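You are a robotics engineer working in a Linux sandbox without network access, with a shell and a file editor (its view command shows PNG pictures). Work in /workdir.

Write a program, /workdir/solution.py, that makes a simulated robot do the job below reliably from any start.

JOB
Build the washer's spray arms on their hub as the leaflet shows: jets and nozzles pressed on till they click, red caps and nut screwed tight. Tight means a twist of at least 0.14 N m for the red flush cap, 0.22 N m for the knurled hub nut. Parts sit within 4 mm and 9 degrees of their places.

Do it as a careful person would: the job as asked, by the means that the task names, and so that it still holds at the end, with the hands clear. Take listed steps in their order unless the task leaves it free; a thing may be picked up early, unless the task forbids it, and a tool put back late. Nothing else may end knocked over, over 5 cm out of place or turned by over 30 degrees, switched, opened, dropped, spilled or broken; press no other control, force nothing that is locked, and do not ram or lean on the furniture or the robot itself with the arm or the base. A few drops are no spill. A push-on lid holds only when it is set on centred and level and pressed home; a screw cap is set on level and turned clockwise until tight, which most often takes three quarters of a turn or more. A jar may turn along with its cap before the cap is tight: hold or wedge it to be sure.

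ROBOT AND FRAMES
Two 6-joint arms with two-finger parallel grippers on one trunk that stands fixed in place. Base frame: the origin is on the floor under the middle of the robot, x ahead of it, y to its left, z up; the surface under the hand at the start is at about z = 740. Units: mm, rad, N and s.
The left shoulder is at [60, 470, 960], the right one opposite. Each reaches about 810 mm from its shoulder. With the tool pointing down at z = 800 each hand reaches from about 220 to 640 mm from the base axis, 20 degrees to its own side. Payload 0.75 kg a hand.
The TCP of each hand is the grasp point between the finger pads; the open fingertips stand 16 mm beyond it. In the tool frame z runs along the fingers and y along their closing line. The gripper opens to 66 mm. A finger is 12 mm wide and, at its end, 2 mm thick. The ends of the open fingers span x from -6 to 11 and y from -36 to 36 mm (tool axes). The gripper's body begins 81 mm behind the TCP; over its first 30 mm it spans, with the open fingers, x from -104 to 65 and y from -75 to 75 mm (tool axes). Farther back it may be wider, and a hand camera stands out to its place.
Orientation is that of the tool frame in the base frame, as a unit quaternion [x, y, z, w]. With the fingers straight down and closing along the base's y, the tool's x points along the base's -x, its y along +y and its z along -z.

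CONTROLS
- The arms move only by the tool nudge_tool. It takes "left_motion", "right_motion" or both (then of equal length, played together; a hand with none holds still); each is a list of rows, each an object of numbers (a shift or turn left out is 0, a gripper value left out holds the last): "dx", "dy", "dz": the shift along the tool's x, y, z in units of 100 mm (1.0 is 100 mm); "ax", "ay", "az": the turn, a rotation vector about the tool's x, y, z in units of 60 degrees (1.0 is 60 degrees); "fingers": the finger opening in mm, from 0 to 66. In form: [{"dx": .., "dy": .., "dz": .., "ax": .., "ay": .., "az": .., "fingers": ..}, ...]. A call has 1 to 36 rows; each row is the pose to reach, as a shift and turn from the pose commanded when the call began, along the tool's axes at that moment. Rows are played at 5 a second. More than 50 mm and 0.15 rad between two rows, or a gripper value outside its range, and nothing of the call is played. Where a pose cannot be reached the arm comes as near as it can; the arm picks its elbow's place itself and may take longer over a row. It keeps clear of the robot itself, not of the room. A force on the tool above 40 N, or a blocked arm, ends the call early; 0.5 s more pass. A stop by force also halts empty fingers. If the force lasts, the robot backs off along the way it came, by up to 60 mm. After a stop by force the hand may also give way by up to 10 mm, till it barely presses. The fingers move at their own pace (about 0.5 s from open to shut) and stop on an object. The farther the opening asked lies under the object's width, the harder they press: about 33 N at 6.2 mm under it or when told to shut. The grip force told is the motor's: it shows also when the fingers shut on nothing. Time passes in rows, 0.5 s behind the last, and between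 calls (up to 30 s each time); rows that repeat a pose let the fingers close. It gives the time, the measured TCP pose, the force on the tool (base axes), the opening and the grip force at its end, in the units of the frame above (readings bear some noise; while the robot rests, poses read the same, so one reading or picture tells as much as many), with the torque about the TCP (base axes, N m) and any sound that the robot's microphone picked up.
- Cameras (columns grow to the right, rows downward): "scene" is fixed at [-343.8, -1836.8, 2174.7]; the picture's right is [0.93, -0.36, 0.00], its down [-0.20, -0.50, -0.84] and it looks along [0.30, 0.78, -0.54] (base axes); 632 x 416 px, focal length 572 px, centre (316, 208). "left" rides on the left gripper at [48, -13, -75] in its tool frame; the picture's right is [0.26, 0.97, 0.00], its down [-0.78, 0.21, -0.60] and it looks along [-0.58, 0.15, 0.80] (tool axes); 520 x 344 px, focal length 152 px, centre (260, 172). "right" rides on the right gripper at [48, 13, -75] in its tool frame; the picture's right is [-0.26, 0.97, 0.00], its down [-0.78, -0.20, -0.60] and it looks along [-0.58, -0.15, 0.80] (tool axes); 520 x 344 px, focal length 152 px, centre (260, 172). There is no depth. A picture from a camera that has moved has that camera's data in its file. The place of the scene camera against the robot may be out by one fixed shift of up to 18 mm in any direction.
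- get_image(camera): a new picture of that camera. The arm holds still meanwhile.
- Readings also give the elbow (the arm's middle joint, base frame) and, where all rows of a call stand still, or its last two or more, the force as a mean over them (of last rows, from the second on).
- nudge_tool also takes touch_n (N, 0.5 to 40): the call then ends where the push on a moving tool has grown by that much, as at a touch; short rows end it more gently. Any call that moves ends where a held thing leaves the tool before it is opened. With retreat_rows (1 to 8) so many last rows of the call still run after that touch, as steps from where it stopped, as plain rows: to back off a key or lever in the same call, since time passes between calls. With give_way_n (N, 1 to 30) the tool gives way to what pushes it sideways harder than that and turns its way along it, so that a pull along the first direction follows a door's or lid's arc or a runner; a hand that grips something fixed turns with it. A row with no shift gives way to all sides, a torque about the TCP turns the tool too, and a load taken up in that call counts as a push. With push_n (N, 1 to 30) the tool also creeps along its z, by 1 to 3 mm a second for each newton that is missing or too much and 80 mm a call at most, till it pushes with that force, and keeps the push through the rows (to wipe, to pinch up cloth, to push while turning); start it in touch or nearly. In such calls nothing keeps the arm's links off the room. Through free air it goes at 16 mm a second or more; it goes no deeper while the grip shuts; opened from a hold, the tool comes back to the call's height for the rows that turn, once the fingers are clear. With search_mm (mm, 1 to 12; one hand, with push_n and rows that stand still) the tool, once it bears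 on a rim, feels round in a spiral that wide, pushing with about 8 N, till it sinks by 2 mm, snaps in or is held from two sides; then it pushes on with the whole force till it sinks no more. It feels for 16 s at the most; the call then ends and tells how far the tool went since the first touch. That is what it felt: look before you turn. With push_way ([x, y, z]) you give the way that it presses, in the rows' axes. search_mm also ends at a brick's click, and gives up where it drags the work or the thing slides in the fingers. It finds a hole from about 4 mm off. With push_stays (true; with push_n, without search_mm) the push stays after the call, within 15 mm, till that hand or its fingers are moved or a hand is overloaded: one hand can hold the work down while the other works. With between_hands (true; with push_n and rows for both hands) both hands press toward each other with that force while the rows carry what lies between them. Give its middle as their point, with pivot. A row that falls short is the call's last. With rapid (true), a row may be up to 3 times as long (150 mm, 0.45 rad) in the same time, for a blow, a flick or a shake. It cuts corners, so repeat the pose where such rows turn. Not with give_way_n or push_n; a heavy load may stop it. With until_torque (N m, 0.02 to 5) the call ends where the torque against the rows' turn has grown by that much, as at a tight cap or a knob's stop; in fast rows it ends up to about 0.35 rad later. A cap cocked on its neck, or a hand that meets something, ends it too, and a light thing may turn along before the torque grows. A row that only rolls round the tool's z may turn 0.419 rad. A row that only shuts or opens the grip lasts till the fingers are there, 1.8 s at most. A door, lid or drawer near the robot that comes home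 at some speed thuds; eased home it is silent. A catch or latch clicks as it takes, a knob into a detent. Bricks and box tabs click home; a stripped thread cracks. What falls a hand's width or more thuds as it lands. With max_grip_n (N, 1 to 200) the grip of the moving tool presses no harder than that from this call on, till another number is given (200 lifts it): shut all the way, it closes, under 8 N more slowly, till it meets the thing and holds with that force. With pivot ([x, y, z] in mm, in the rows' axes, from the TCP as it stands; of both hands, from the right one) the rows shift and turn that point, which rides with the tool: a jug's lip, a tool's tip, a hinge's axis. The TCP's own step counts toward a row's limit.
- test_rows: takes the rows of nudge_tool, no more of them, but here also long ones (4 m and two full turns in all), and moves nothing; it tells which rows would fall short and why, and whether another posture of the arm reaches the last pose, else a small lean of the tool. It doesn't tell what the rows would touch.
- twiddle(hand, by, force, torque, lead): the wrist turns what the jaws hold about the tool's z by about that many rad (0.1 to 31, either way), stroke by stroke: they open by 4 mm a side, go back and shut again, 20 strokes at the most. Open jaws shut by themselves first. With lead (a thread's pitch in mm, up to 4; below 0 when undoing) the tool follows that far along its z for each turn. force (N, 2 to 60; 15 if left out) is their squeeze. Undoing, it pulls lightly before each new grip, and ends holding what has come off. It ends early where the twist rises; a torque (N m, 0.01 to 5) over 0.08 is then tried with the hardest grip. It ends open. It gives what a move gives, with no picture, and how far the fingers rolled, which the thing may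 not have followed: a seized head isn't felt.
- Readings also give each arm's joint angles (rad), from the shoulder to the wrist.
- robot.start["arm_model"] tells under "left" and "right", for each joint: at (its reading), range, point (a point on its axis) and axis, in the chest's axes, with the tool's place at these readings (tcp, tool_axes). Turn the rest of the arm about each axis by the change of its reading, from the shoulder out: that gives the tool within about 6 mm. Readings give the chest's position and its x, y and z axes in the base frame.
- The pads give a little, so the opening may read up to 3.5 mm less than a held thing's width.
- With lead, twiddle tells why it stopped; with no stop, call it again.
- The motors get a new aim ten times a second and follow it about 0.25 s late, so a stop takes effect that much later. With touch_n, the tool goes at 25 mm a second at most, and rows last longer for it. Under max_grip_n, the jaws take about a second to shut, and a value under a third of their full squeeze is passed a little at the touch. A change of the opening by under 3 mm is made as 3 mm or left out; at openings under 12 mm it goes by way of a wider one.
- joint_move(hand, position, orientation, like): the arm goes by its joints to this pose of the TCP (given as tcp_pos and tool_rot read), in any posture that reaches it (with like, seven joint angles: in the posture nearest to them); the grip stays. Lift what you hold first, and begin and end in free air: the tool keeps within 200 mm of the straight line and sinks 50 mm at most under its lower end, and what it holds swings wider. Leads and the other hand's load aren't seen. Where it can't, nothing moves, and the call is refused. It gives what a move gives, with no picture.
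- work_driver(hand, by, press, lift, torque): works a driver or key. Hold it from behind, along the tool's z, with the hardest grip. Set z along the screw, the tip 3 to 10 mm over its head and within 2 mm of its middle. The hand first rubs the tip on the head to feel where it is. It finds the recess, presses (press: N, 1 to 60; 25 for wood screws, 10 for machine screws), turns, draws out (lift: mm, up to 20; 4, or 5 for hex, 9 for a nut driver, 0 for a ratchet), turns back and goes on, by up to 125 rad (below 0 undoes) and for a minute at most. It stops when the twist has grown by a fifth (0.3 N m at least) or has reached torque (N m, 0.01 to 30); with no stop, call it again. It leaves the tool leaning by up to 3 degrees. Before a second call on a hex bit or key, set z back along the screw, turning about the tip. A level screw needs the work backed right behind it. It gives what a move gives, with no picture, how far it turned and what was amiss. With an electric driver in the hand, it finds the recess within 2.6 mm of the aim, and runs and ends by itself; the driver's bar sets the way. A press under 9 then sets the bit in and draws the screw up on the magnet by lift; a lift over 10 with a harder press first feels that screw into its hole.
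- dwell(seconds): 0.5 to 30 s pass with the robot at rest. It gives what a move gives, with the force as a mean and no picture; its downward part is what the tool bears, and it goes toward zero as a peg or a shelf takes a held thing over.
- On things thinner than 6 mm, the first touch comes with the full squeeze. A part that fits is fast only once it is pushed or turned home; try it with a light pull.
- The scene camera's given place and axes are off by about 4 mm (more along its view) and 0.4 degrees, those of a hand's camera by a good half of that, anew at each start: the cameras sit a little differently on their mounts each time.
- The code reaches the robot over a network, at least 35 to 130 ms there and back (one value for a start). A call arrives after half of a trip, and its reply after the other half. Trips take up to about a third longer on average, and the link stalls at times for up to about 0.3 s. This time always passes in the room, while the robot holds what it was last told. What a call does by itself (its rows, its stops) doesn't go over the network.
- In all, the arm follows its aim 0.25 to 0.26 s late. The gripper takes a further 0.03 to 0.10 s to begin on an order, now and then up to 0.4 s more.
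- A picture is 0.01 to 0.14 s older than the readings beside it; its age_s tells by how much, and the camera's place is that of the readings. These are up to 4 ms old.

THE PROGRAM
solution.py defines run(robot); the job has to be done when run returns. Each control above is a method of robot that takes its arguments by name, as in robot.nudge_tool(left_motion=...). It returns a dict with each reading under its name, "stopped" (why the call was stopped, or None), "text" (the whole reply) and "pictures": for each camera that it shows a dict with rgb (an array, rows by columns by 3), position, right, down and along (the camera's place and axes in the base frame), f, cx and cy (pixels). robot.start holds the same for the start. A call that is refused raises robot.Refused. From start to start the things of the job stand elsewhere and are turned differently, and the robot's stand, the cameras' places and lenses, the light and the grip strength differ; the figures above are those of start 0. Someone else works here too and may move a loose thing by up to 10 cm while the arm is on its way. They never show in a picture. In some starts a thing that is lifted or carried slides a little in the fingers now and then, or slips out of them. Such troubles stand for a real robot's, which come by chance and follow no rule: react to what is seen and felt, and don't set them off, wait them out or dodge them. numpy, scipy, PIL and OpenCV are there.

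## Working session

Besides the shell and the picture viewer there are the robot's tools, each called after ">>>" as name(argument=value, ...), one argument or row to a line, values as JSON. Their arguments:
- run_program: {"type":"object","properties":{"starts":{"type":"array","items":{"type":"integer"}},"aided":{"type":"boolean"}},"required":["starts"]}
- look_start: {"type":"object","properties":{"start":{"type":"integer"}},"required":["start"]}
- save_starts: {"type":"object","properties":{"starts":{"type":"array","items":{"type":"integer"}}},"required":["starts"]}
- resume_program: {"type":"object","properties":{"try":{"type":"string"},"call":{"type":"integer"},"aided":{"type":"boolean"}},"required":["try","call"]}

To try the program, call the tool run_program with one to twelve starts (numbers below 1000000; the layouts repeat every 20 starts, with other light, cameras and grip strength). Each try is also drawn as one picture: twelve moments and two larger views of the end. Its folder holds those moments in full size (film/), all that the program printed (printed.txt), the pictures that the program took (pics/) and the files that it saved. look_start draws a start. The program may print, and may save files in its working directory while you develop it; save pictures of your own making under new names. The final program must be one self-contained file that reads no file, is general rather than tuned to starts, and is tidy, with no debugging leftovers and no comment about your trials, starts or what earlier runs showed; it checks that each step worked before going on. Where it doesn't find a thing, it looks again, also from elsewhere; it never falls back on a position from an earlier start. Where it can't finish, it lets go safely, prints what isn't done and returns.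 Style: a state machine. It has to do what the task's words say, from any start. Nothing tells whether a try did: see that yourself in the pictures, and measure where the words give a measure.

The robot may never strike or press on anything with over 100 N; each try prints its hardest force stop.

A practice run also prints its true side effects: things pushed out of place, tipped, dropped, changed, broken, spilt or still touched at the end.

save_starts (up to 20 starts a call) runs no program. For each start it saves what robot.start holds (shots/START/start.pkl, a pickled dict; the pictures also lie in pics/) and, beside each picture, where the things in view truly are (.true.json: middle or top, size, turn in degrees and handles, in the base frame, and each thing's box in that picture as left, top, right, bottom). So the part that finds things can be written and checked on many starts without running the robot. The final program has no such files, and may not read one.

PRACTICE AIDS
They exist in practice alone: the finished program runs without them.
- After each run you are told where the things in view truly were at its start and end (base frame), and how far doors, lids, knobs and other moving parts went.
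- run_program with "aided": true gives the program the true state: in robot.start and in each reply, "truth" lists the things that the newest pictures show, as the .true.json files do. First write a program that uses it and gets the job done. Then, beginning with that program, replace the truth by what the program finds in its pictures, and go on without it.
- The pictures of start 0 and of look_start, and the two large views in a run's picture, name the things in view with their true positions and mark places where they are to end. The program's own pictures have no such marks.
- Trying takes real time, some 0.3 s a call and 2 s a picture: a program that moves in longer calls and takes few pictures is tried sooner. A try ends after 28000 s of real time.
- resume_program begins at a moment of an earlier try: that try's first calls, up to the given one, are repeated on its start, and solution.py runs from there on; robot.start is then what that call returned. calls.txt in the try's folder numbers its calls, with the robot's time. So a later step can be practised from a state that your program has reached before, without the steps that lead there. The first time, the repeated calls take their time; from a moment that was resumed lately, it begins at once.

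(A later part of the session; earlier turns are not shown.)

View /workdir/v/a.png

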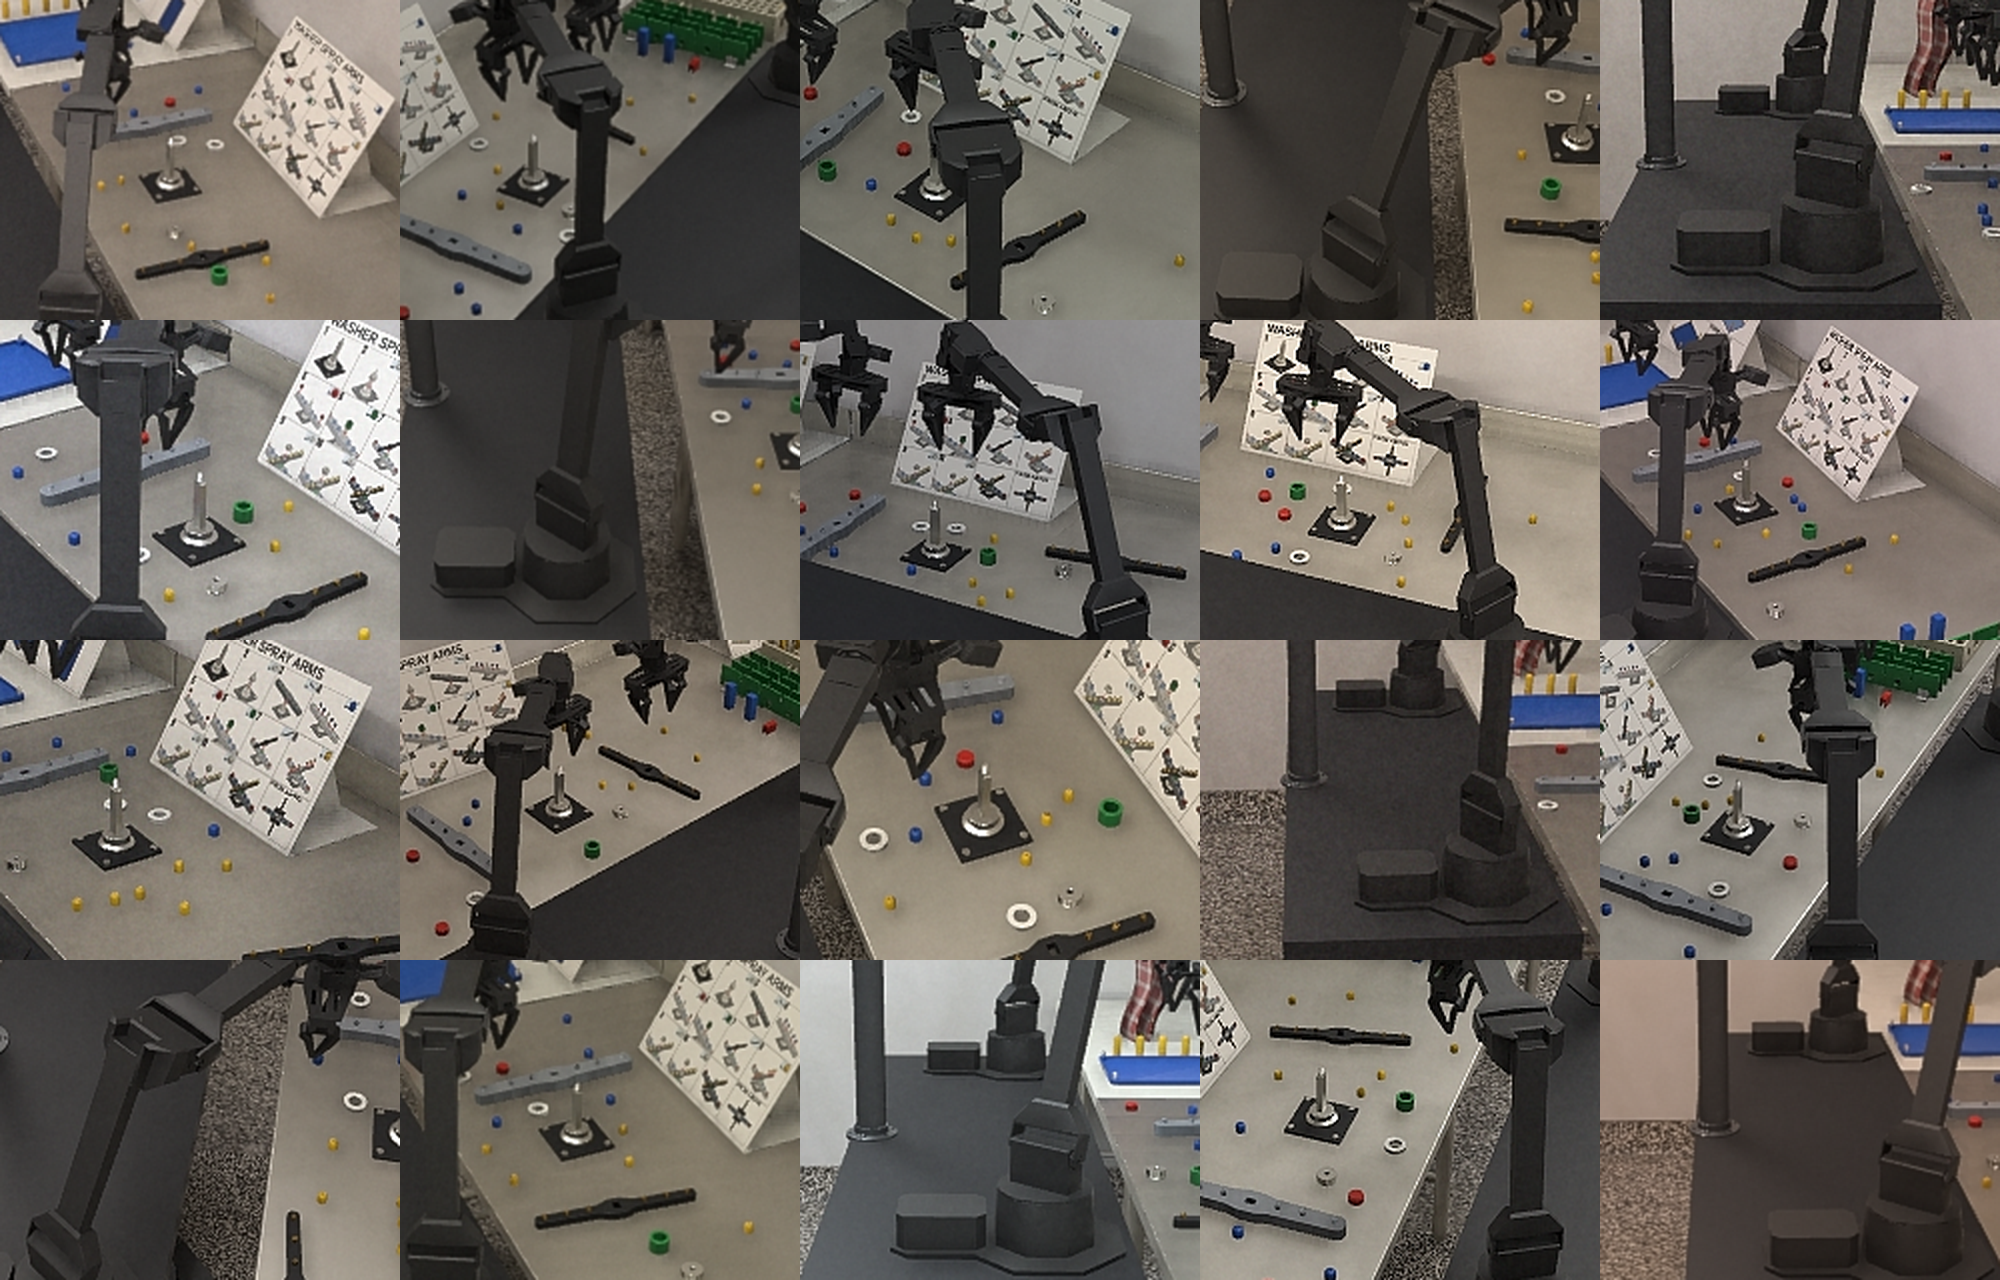

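```bash
cd /workdir; cat > geo.py <<'E'
import numpy as np, pickle, json
def ray(c,u,v):
    d=np.array(c['along'])+(u-c['cx'])/c['f']*np.array(c['right'])+(v-c['cy'])/c['f']*np.array(c['down'])
    return d/np.linalg.norm(d)
def onz(c,u,v,z):
    d=ray(c,u,v);p=np.array(c['position']);return p+d*(z-p[2])/d[2]
def tri(obs):
    A=np.zeros((3,3));b=np.zeros(3)
    for c,u,v in obs:
        d=ray(c,u,v);M=np.eye(3)-np.outer(d,d);A+=M;b+=M@np.array(c['position'])
    return np.linalg.solve(A,b)
E
python3 -c "
from geo import *
d=pickle.load(open('shots/0/start.pkl','rb'))['pictures']
S=d['scene'];R=d['right'];L=d['left']
f=lambda u,v:(260+u/7,120+v/7)
print(onz(S,*f(980,832),740),onz(S,*f(678,500),740),onz(R,778/3,637/3,740),onz(L,668/3,568/3,740))
print(tri([(S,*f(1241,415)),(R,812/3,911/3)]),tri([(S,*f(897,124)),(L,585/3,887/3)]))
print('hub',onz(S,*f(455,710),750),tri([(S,*f(457,555)),(L,365/3,340/3)]))
for p in [(407,780),(567,742),(505,655),(345,683)]: print(onz(S,*f(*p),742))
"
```

```text
[ 708.91478785 -117.65100685  740.        ] [700.8333324  306.31822336 740.        ] [ 737.40044631 -157.16280914  740.        ] [704.61529372 285.06355846 740.        ]
[ 842.38561887 -139.92160926 1016.44134948] [ 835.87596836  280.20406221 1009.41742701]
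hub [453.96260311 107.98603348 750.        ] [453.06200428 107.72061875 865.47434899]
[401.59909554  57.78635984 742.        ]
[510.82095164  60.00850516 742.        ]
[512.70050352 166.32750969 742.        ]
[403.94739328 173.32647579 742.        ]
```

```bash
cd /workdir; cat > lib0.py <<'E'
import numpy as np, pickle, time
from scipy.spatial.transform import Rotation as Rot
np.set_printoptions(precision=2, suppress=True, linewidth=160)
def down(yaw=0.0):
    return Rot.from_euler('z', yaw).as_matrix() @ np.diag([-1.,1,-1])
class Arm:
    def __init__(s, robot, name):
        s.r=robot; s.n=name; s.read(robot.start); s.cp=s.p.copy(); s.cR=s.R.copy()
    def read(s, rep):
        s.rep=rep
        s.p=np.array(rep[s.n+'_tcp_pos'],float); s.R=Rot.from_quat(rep[s.n+'_tool_rot']).as_matrix()
        s.F=np.array(rep[s.n+'_force']); s.open=rep[s.n+'_opening']; s.q=np.array(rep[s.n+'_joint angles'])
    def row(s,p,R,f=None):
        d=s.cR.T@(p-s.cp)/100; a=Rot.from_matrix(s.cR.T@R).as_rotvec()/(np.pi/3)
        r=dict(dx=d[0],dy=d[1],dz=d[2],ax=a[0],ay=a[1],az=a[2])
        r={k:float(v) for k,v in r.items()}
        if f is not None: r['fingers']=float(f)
        return r
    def go(s,p=None,R=None,f=None,step=35,hold=0,**kw):
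        p=s.cp.copy() if p is None else np.array(p,float); R=s.cR if R is None else R
        rv=Rot.from_matrix(s.cR.T@R).as_rotvec()
        n=max(1,int(np.ceil(max(np.linalg.norm(p-s.cp)/step,np.linalg.norm(rv)/0.14))))
        if n+hold>36:
            s.go((p+s.cp)/2,s.cR@Rot.from_rotvec(rv/2).as_matrix(),f,step,0,**kw); return s.go(p,R,f,step,hold,**kw)
        rows=[s.row(s.cp+(p-s.cp)*i/n, s.cR@Rot.from_rotvec(rv*i/n).as_matrix(),f) for i in range(1,n+1)]
        rows+=[rows[-1]]*hold
        rep=s.r.nudge_tool(**{s.n+'_motion':rows},**kw)
        s.read(rep); s.cp=p; s.cR=R
        if rep['stopped']: print('STOP',rep['stopped'])
        return rep
    def pic(s,cam=None):
        rep=s.r.get_image(camera=cam or s.n)
        return rep['pictures'][cam or s.n]
E
cat > e1.py <<'E'
def run(robot):
    L=Arm(robot,'left'); R=Arm(robot,'right')
    rep=R.go([300,-350,1050],down(0))
    print(rep['text']); print(rep.keys(), rep['pictures'].keys())
    n=np.array([0.9,0,-0.436]); up=np.array([0.436,0,0.9])
    Rt=Rot.from_euler('y',-np.radians(58)).as_matrix()@down(0)
    c=np.array([770,80,875.])
    L.go([450,300,1000],down(0))
    pics=[]
    for v in (90,0,-85):
        for y in ((150,50,-50,-150) if v!=0 else (-150,-50,50,150)):
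            A=L if y>0 else L
            t=c+up*v+np.array([0,y,0])-n*60
            rep=A.go(t,Rt)
            print(t,A.p,A.F,A.q)
            pics.append(A.pic())
    print(rep['text'])
    rep=robot.get_image(camera='left'); print(rep['text'], rep.keys())
    pickle.dump(pics,open('pics.pkl','wb'))
E
cat lib0.py e1.py > solution.py
```

```text
(no output)
```

>>> run_program(
  starts=[0],
)

```text
start 0: the program ran to its end; ended at 19 s after 27 calls; force stops 0; side effects: none; picture: runs/003_start0/film.png
truly, at the start (base frame, mm): grey wash arm middle [501.0, 338.0, 756.0], turned 1.0 degrees; black rinse arm middle [430.0, -178.0, 752.0], turned 0.0 degrees; green spacer middle [437.0, -243.0, 753.0], turned -52.0 degrees; white thrust ring middle [555.0, 261.0, 744.0], turned 20.0 degrees; white thrust ring middle [629.0, 213.0, 744.0], turned 131.0 degrees; blue jet middle [385.0, 593.0, 749.0], turned 18.0 degrees; blue jet middle [502.0, 415.0, 749.0], turned 17.0 degrees; blue jet middle [695.0, 466.0, 749.0], turned -66.0 degrees; blue jet middle [390.0, 462.0, 749.0], turned -26.0 degrees; red flush cap middle [331.0, 469.0, 748.0], turned -65.0 degrees; red flush cap middle [604.0, 432.0, 748.0], turned -29.0 degrees; yellow nozzle middle [425.0, -129.0, 748.0], turned 18.0 degrees; yellow nozzle middle [321.0, -24.0, 748.0], turned 177.0 degrees; yellow nozzle middle [548.0, -225.0, 748.0], turned -10.0 degrees; yellow nozzle middle [323.0, 143.0, 748.0], turned 46.0 degrees; yellow nozzle middle [372.0, 148.0, 748.0], turned -154.0 degrees
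truly, at the end (base frame, mm): grey wash arm middle [501.0, 338.0, 756.0], turned 1.0 degrees; black rinse arm middle [430.0, -178.0, 752.0], turned 0.0 degrees; green spacer middle [437.0, -243.0, 753.0], turned -52.0 degrees; white thrust ring middle [555.0, 261.0, 744.0], turned 20.0 degrees; white thrust ring middle [629.0, 213.0, 744.0], turned 131.0 degrees; yellow nozzle middle [425.0, -129.0, 748.0], turned 18.0 degrees; yellow nozzle middle [321.0, -24.0, 748.0], turned 177.0 degrees; yellow nozzle middle [548.0, -225.0, 748.0], turned -10.0 degrees; yellow nozzle middle [323.0, 143.0, 748.0], turned 46.0 degrees; yellow nozzle middle [372.0, 148.0, 748.0], turned -154.0 degrees; yellow nozzle middle [504.0, -333.0, 748.0], turned -88.0 degrees; knurled hub nut middle [412.0, -69.0, 748.0], turned 130.0 degrees; leaflet middle [812.0, 85.0, 873.0], turned -89.0 degrees; red clip middle [400.0, -515.0, 752.0], turned -90.0 degrees; blue stacking post middle [470.0, -520.0, 775.0], turned -90.0 degrees; green divider middle [465.0, -586.0, 776.0], turned 0.0 degrees
d', 'text', 'time_s', 'left_tcp_pos', 'left_tool_rot', 'left_force', 'left_wrist_torque', 'left_opening', 'left_finger_force', 'left_joint angles', 'left_elbow', 'right_tcp_pos', 'right_tool_rot', 'right_force', 'right_wrist_torque', 'right_opening', 'right_finger_force', 'right_joint angles', 'right_elbow', "right joints allow a turn about the tool's z of", 'chest position', 'chest axes', 'pictures']) dict_keys([])
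[755.24 230.   982.16] [754.4 231.1 977. ] [-12.    6.8  -1. ] [ 0.43  0.95  0.    0.61 -0.56  0.71  0.68]
[755.24 130.   982.16] [755.9 201.3 983.6] [-4.1  2.   1.1] [ 0.47  1.11  0.    0.29 -0.53  0.85  0.63]
[755.24  30.   982.16] [756.3 201.5 984.5] [0.6 0.3 1.8] [ 0.47  1.11  0.    0.29 -0.53  0.85  0.63]
[755.24 -70.   982.16] [755.6 200.1 984.1] [ 1.2 -0.4  1.9] [ 0.47  1.11  0.    0.29 -0.54  0.86  0.64]
[716.   -70.   901.16] [713.7 200.9 883.4] [10.8 -6.6 -3.7] [ 0.51  0.92  0.    0.99 -0.98  0.52  1.2 ]
[716.    30.   901.16] [713.7 298.2 886.8] [ 9.  -2.4 -3.1] [ 0.34  0.76  0.    1.29 -1.17  0.31  1.34]
[716.   130.   901.16] [714.5 398.9 887.3] [ 6.7 -1.9 -5.4] [ 0.15  0.69  0.    1.43 -1.32  0.13  1.4 ]
[716.   230.   901.16] [713.6 461.7 886.9] [ 5.7 -1.  -5.8] [ 0.02  0.67  0.    1.47 -1.27  0.01  1.28]
[678.94 230.   824.66] [713.  460.9 885.7] [ 5.7 -0.1 -4.7] [ 0.02  0.67  0.    1.47 -1.26  0.01  1.27]
[678.94 130.   824.66] [709.2 363.7 895.3] [-6.7  0.9  3.6] [ 0.21  0.68  0.    1.43 -1.36  0.18  1.47]
[678.94  30.   824.66] [709.1 264.4 895. ] [-7.3  3.3  2. ] [ 0.4   0.78  0.    1.25 -1.16  0.36  1.35]
[678.94 -70.   824.66] [710.2 166.1 893. ] [-10.1   7.4   1.3] [ 0.56  0.97  0.    0.88 -0.95  0.59  1.18]
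time_s: 18.8
left_tcp_pos: [710.2, 166.1, 893.0]
left_tool_rot: [0.003, 0.876, 0.001, 0.482]
left_force: [-10.1, 7.4, 1.3]
left_wrist_torque: [-0.01, -0.04, -0.01]
left_opening: 66.0
left_finger_force: 0.0
left_joint angles: [0.562, 0.967, 0.0, 0.88, -0.949, 0.586, 1.18]
left_elbow: [297.0, 320.0, 1081.7]
right_tcp_pos: [297.8, -349.4, 1048.6]
right_tool_rot: [0.001, 1.0, 0.005, -0.002]
right_force: [1.3, 1.7, 0.2]
right_wrist_torque: [-0.08, 0.03, -0.08]
right_opening: 66.0
right_finger_force: 0.0
right_joint angles: [0.461, -0.304, 0.0, 1.927, 0.012, 1.518, 0.461]
right_elbow: [30.1, -485.2, 1264.1]
left joints allow a turn about the tool's z of: [4.189, -1.745]
chest position: [0.2, 0.1, 960.0]
chest axes: [[1.0, 0.0, 0.0], [0.0, 1.0, 0.0], [0.0, 0.0, 1.0]]
taken dict_keys(['stopped', 'text', 'taken', 'pictures'])
```

```bash
cd /workdir; ls -R runs/003_start0 | head -80; head -40 runs/003_start0/printed.txt; head -5 runs/003_start0/calls.txt; python3 -c "
from PIL import Image
import glob
fs=sorted(glob.glob('runs/003_start0/pics/*left.png'))
W=Image.new('RGB',(4*520,4*344))
for i,f in enumerate(fs[:16]):
    W.paste(Image.open(f).rotate(180),((i%4)*520,(i//4)*344))
W.save('v/a.png')
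"
```

```text
runs/003_start0:
calls.txt
film
film.png
pics
pics.pkl
printed.txt
solution.py

runs/003_start0/film:
00_0s.png
01_0s.png
02_6s.png
03_6s.png
04_6s.png
05_11s.png
06_11s.png
07_16s.png
08_16s.png
09_16s.png
10_19s.png
11_19s.png

runs/003_start0/pics:
000_left.json
000_left.png
000_right.json
000_right.png
000_scene.json
000_scene.png
005_left.json
005_left.png
007_left.json
007_left.png
009_left.json
009_left.png
011_left.json
011_left.png
013_left.json
013_left.png
016_left.json
016_left.png
018_left.json
018_left.png
020_left.json
020_left.png
022_left.json
022_left.png
025_left.json
025_left.png
027_left.json
027_left.png
029_left.json
029_left.png
030_left.json
030_left.png
time_s: 2.6
left_tcp_pos: [371.6, 327.0, 1061.8]
left_tool_rot: [0.001, 1.0, 0.005, -0.009]
left_force: [-0.4, 0.2, 0.1]
left_wrist_torque: [-0.04, -0.04, 0.01]
left_opening: 66.0
left_finger_force: 0.1
left_joint angles: [0.431, -0.042, 0.0, 1.616, -0.002, 1.588, 0.429]
left_elbow: [102.0, 450.1, 1262.2]
right_tcp_pos: [299.1, -348.6, 1049.5]
right_tool_rot: [0.001, 1.0, 0.005, -0.002]
right_force: [4.3, 3.3, 1.4]
right_wrist_torque: [-0.08, 0.06, -0.06]
right_opening: 66.0
right_finger_force: 0.1
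right_joint angles: [0.463, -0.3, 0.0, 1.92, 0.01, 1.52, 0.463]
right_elbow: [32.0, -484.1, 1264.0]
right joints allow a turn about the tool's z of: [2.618, -3.491]
chest position: [0.2, 0.1, 960.0]
chest axes: [[1.0, 0.0, 0.0], [0.0, 1.0, 0.0], [0.0, 0.0, 1.0]]
dict_keys(['stopped', 'text', 'time_s', 'left_tcp_pos', 'left_tool_rot', 'left_force', 'left_wrist_torque', 'left_opening', 'left_finger_force', 'left_joint angles', 'left_elbow', 'right_tcp_pos', 'right_tool_rot', 'right_force', 'right_wrist_torque', 'right_opening', 'right_finger_force', 'right_joint angles', 'right_elbow', "right joints allow a turn about the tool's z of", 'chest position', 'chest axes', 'pictures']) dict_keys([])
[755.24 230.   982.16] [754.4 231.1 977. ] [-12.    6.8  -1. ] [ 0.43  0.95  0.    0.61 -0.56  0.71  0.68]
[755.24 130.   982.16] [755.9 201.3 983.6] [-4.1  2.   1.1] [ 0.47  1.11  0.    0.29 -0.53  0.85  0.63]
[755.24  30.   982.16] [756.3 201.5 984.5] [0.6 0.3 1.8] [ 0.47  1.11  0.    0.29 -0.53  0.85  0.63]
[755.24 -70.   982.16] [755.6 200.1 984.1] [ 1.2 -0.4  1.9] [ 0.47  1.11  0.    0.29 -0.54  0.86  0.64]
[716.   -70.   901.16] [713.7 200.9 883.4] [10.8 -6.6 -3.7] [ 0.51  0.92  0.    0.99 -0.98  0.52  1.2 ]
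[716.    30.   901.16] [713.7 298.2 886.8] [ 9.  -2.4 -3.1] [ 0.34  0.76  0.    1.29 -1.17  0.31  1.34]
[716.   130.   901.16] [714.5 398.9 887.3] [ 6.7 -1.9 -5.4] [ 0.15  0.69  0.    1.43 -1.32  0.13  1.4 ]
[716.   230.   901.16] [713.6 461.7 886.9] [ 5.7 -1.  -5.8] [ 0.02  0.67  0.    1.47 -1.27  0.01  1.28]
[678.94 230.   824.66] [713.  460.9 885.7] [ 5.7 -0.1 -4.7] [ 0.02  0.67  0.    1.47 -1.26  0.01  1.27]
[678.94 130.   824.66] [709.2 363.7 895.3] [-6.7  0.9  3.6] [ 0.21  0.68  0.    1.43 -1.36  0.18  1.47]
[678.94  30.   824.66] [709.1 264.4 895. ] [-7.3  3.3  2. ] [ 0.4   0.78  0.    1.25 -1.16  0.36  1.35]
[678.94 -70.   824.66] [710.2 166.1 893. ] [-10.1   7.4   1.3] [ 0.56  0.97  0.    0.88 -0.95  0.59  1.18]
time_s: 18.8
left_tcp_pos: [710.2, 166.1, 893.0]
left_tool_rot: [0.003, 0.876, 0.001, 0.482]
left_force: [-10.1, 7.4, 1.3]
left_wrist_torque: [-0.01, -0.04, -0.01]
left_opening: 66.0
left_finger_force: 0.0
1 2.6 s nudge_tool
2 3.7 s nudge_tool
3 6.1 s nudge_tool
4 6.2 s get_image
5 7.0 s nudge_tool
```

View /workdir/v/a.png

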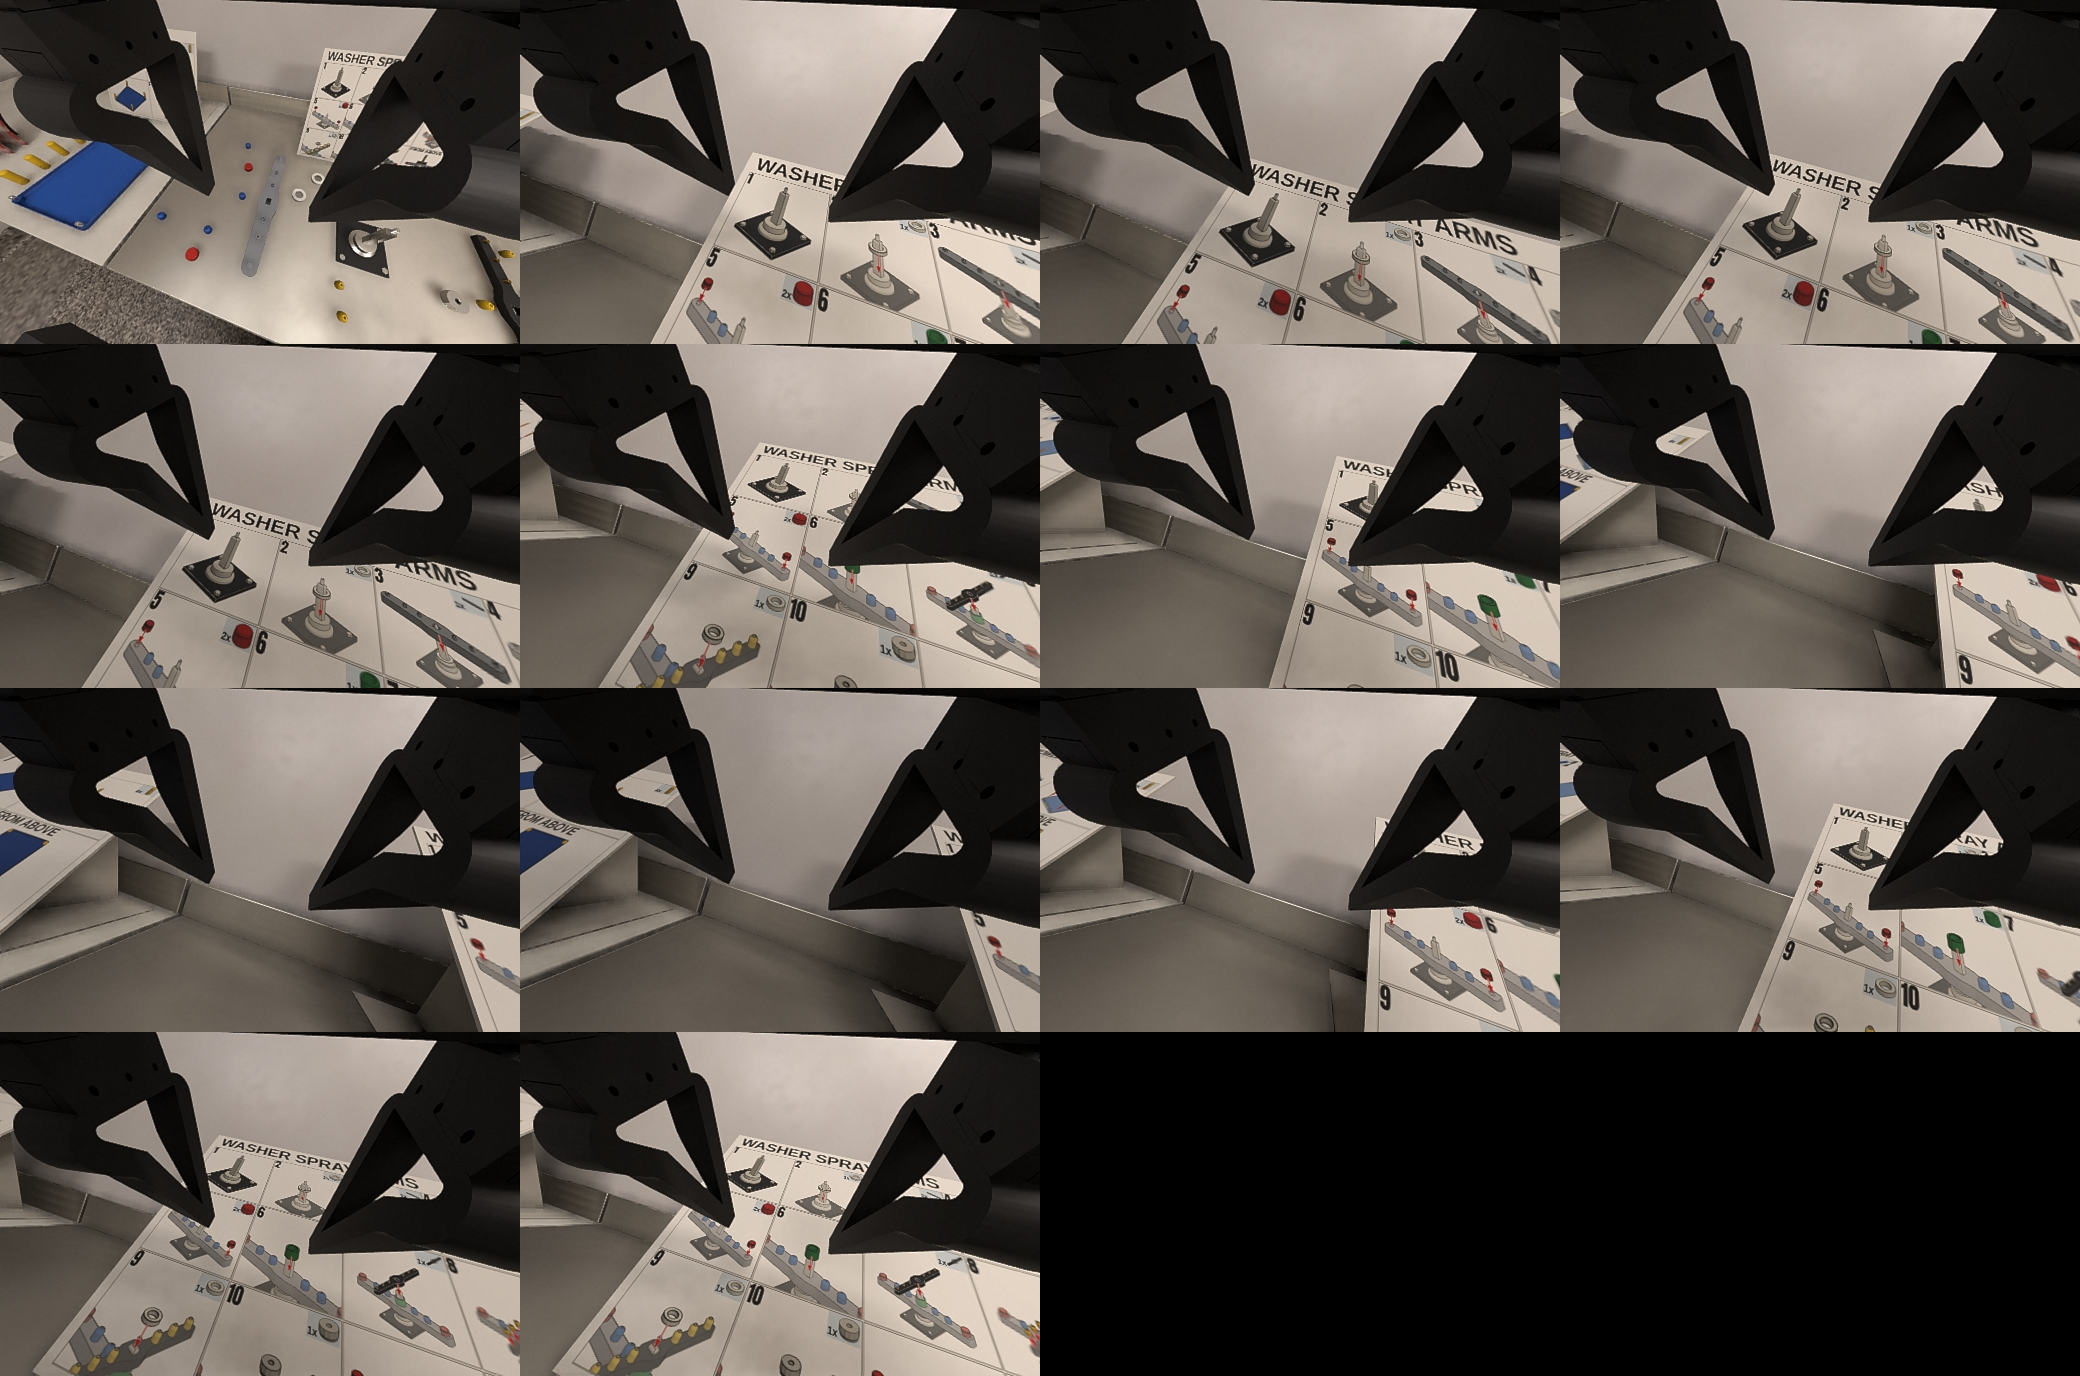

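```bash
cd /workdir; cat > e1.py <<'E'
def run(robot):
    L=Arm(robot,'left'); R=Arm(robot,'right')
    pics={}
    def shot(A,name):
        p=A.pic(); p['tcp']=A.p.copy(); p['R']=A.R.copy(); p['q']=A.q.copy(); pics[name]=p; print(name,A.cp,A.p)
    def tilt(yaw,t): return Rot.from_euler('z',np.radians(yaw)).as_matrix()@Rot.from_euler('y',-np.radians(t)).as_matrix()@down(0)
    L.go([350,420,1050],down(0))
    R.go([450,-150,1000],down(0))
    R.go([700,-130,950],tilt(25,75)); shot(R,'l1')
    R.go([690,-100,900],tilt(25,70)); shot(R,'l2')
    R.go([670,-110,860],tilt(20,55)); shot(R,'l3')
    R.go([660,-50,860],tilt(25,55)); shot(R,'l4')
    R.go([640,0,860],tilt(25,55)); shot(R,'l5')
    R.go([500,-150,900],down(0))
    for i,(x,y,z) in enumerate([(430,-178,800),(500,-178,800),(370,-178,800),(437,-243,790),(412,-69,780),(321,-24,775)]):
        R.go([x,y,z+20],down(0)); R.go([x+10,y,z],down(0),hold=2); shot(R,'r%d'%i)
    R.go([300,-350,1050],down(0))
    L.go([450,200,950],down(0))
    for i,(x,y,z) in enumerate([(455,110,900),(490,110,900),(520,110,900),(555,261,800),(555,261,770),(501,338,820),(570,338,810),(430,338,810),(360,338,810),(331,469,790),(390,462,780)]):
        L.go([x,y,max(z,L.cp[2])],down(0));L.go([x+10,y,z],down(0),hold=2); shot(L,'a%d'%i)
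    L.go([350,420,1050],down(0))
    pickle.dump(pics,open('pics.pkl','wb'))
E
cat lib0.py e1.py > solution.py
```

```text
(no output)
```

>>> run_program(
  starts=[0],
)

```text
start 0: the program ran to its end; ended at 63 s after 67 calls; force stops 0; side effects: none; picture: runs/004_start0/film.png
truly, at the start (base frame, mm): grey wash arm middle [501.0, 338.0, 756.0], turned 1.0 degrees; black rinse arm middle [430.0, -178.0, 752.0], turned 0.0 degrees; green spacer middle [437.0, -243.0, 753.0], turned -52.0 degrees; white thrust ring middle [555.0, 261.0, 744.0], turned 20.0 degrees; white thrust ring middle [629.0, 213.0, 744.0], turned 131.0 degrees; blue jet middle [385.0, 593.0, 749.0], turned 18.0 degrees; blue jet middle [502.0, 415.0, 749.0], turned 17.0 degrees; blue jet middle [695.0, 466.0, 749.0], turned -66.0 degrees; blue jet middle [390.0, 462.0, 749.0], turned -26.0 degrees; red flush cap middle [331.0, 469.0, 748.0], turned -65.0 degrees; red flush cap middle [604.0, 432.0, 748.0], turned -29.0 degrees; yellow nozzle middle [425.0, -129.0, 748.0], turned 18.0 degrees; yellow nozzle middle [321.0, -24.0, 748.0], turned 177.0 degrees; yellow nozzle middle [548.0, -225.0, 748.0], turned -10.0 degrees; yellow nozzle middle [323.0, 143.0, 748.0], turned 46.0 degrees; yellow nozzle middle [372.0, 148.0, 748.0], turned -154.0 degrees
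truly, at the end (base frame, mm): grey wash arm middle [496.0, 345.0, 756.0], turned 1.0 degrees; black rinse arm middle [430.0, -178.0, 752.0], turned 0.0 degrees; green spacer middle [437.0, -243.0, 753.0], turned -52.0 degrees; white thrust ring middle [629.0, 213.0, 744.0], turned 131.0 degrees; blue jet middle [385.0, 593.0, 749.0], turned 18.0 degrees; blue jet middle [502.0, 415.0, 749.0], turned 17.0 degrees; blue jet middle [695.0, 466.0, 749.0], turned -66.0 degrees; blue jet middle [390.0, 462.0, 749.0], turned -26.0 degrees; red flush cap middle [331.0, 469.0, 748.0], turned -65.0 degrees; red flush cap middle [604.0, 432.0, 748.0], turned -29.0 degrees; yellow nozzle middle [425.0, -129.0, 748.0], turned 18.0 degrees; yellow nozzle middle [321.0, -24.0, 748.0], turned 177.0 degrees; yellow nozzle middle [323.0, 143.0, 748.0], turned 46.0 degrees; yellow nozzle middle [372.0, 148.0, 748.0], turned -154.0 degrees; yellow nozzle middle [504.0, -333.0, 748.0], turned -88.0 degrees; knurled hub nut middle [412.0, -69.0, 748.0], turned 130.0 degrees
l1 [ 700. -130.  950.] [ 695.7 -125.7  945.4]
l2 [ 690. -100.  900.] [ 686.9 -100.3  897.9]
l3 [ 670. -110.  860.] [ 670.3 -114.2  859. ]
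l4 [660. -50. 860.] [657.2 -50.2 858.8]
l5 [640.   0. 860.] [636.9   1.7 858.4]
r0 [ 440. -178.  800.] [ 434.7 -175.   801.6]
r1 [ 510. -178.  800.] [ 504.7 -173.9  800.3]
r2 [ 380. -178.  800.] [ 375.5 -175.9  801.7]
r3 [ 447. -243.  790.] [ 442.9 -238.8  790.1]
r4 [422. -69. 780.] [417.2 -67.2 781.5]
r5 [331. -24. 775.] [327.4 -22.8 777.1]
a0 [465. 110. 900.] [465.1 105.9 903.9]
a1 [500. 110. 900.] [498.7 108.1 899.2]
a2 [530. 110. 900.] [523.  107.9 899.4]
a3 [565. 261. 800.] [561.8 257.4 804.9]
a4 [565. 261. 770.] [556.7 260.  769.9]
a5 [511. 338. 820.] [502.5 336.  820.3]
a6 [580. 338. 810.] [572.1 336.  809.2]
a7 [440. 338. 810.] [432.4 338.1 810.9]
a8 [370. 338. 810.] [362.9 337.6 811.5]
a9 [341. 469. 790.] [332.8 466.4 790.9]
a10 [400. 462. 780.] [393.  461.6 781.6]
```

```bash
cd /workdir; cat > mont.py <<'E'
from PIL import Image, ImageDraw
import numpy as np
def mont(ims,cols,out,scale=1,labels=None,rot=False):
    ims=[Image.fromarray(i) if isinstance(i,np.ndarray) else i for i in ims]
    if rot: ims=[i.rotate(180) for i in ims]
    w,h=max(i.size[0] for i in ims),max(i.size[1] for i in ims);w=int(w*scale);h=int(h*scale)
    W=Image.new('RGB',(cols*w,((len(ims)+cols-1)//cols)*h))
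    for i,im in enumerate(ims):
        im=im.resize((int(im.size[0]*scale),int(im.size[1]*scale)),Image.BICUBIC)
        if labels: ImageDraw.Draw(im).text((3,3),str(labels[i]),fill=(255,255,0))
        W.paste(im,((i%cols)*w,(i//cols)*h))
    W.save(out)
E
python3 -c "
from mont import *;import pickle
P=pickle.load(open('runs/004_start0/pics.pkl','rb'))
k=['l1','l2','l3','l4'];mont([P[i]['rgb'][:250] for i in k],2,'v/a.png',1.9,k,True)
k=['r%d'%i for i in range(6)];mont([P[i]['rgb'][:230,100:420] for i in k],3,'v/b.png',2,k)
k=['a%d'%i for i in range(11) if i not in (3,1)];mont([P[i]['rgb'][:230,100:420] for i in k],3,'v/c.png',2,k)
"
```

```text
(no output)
```

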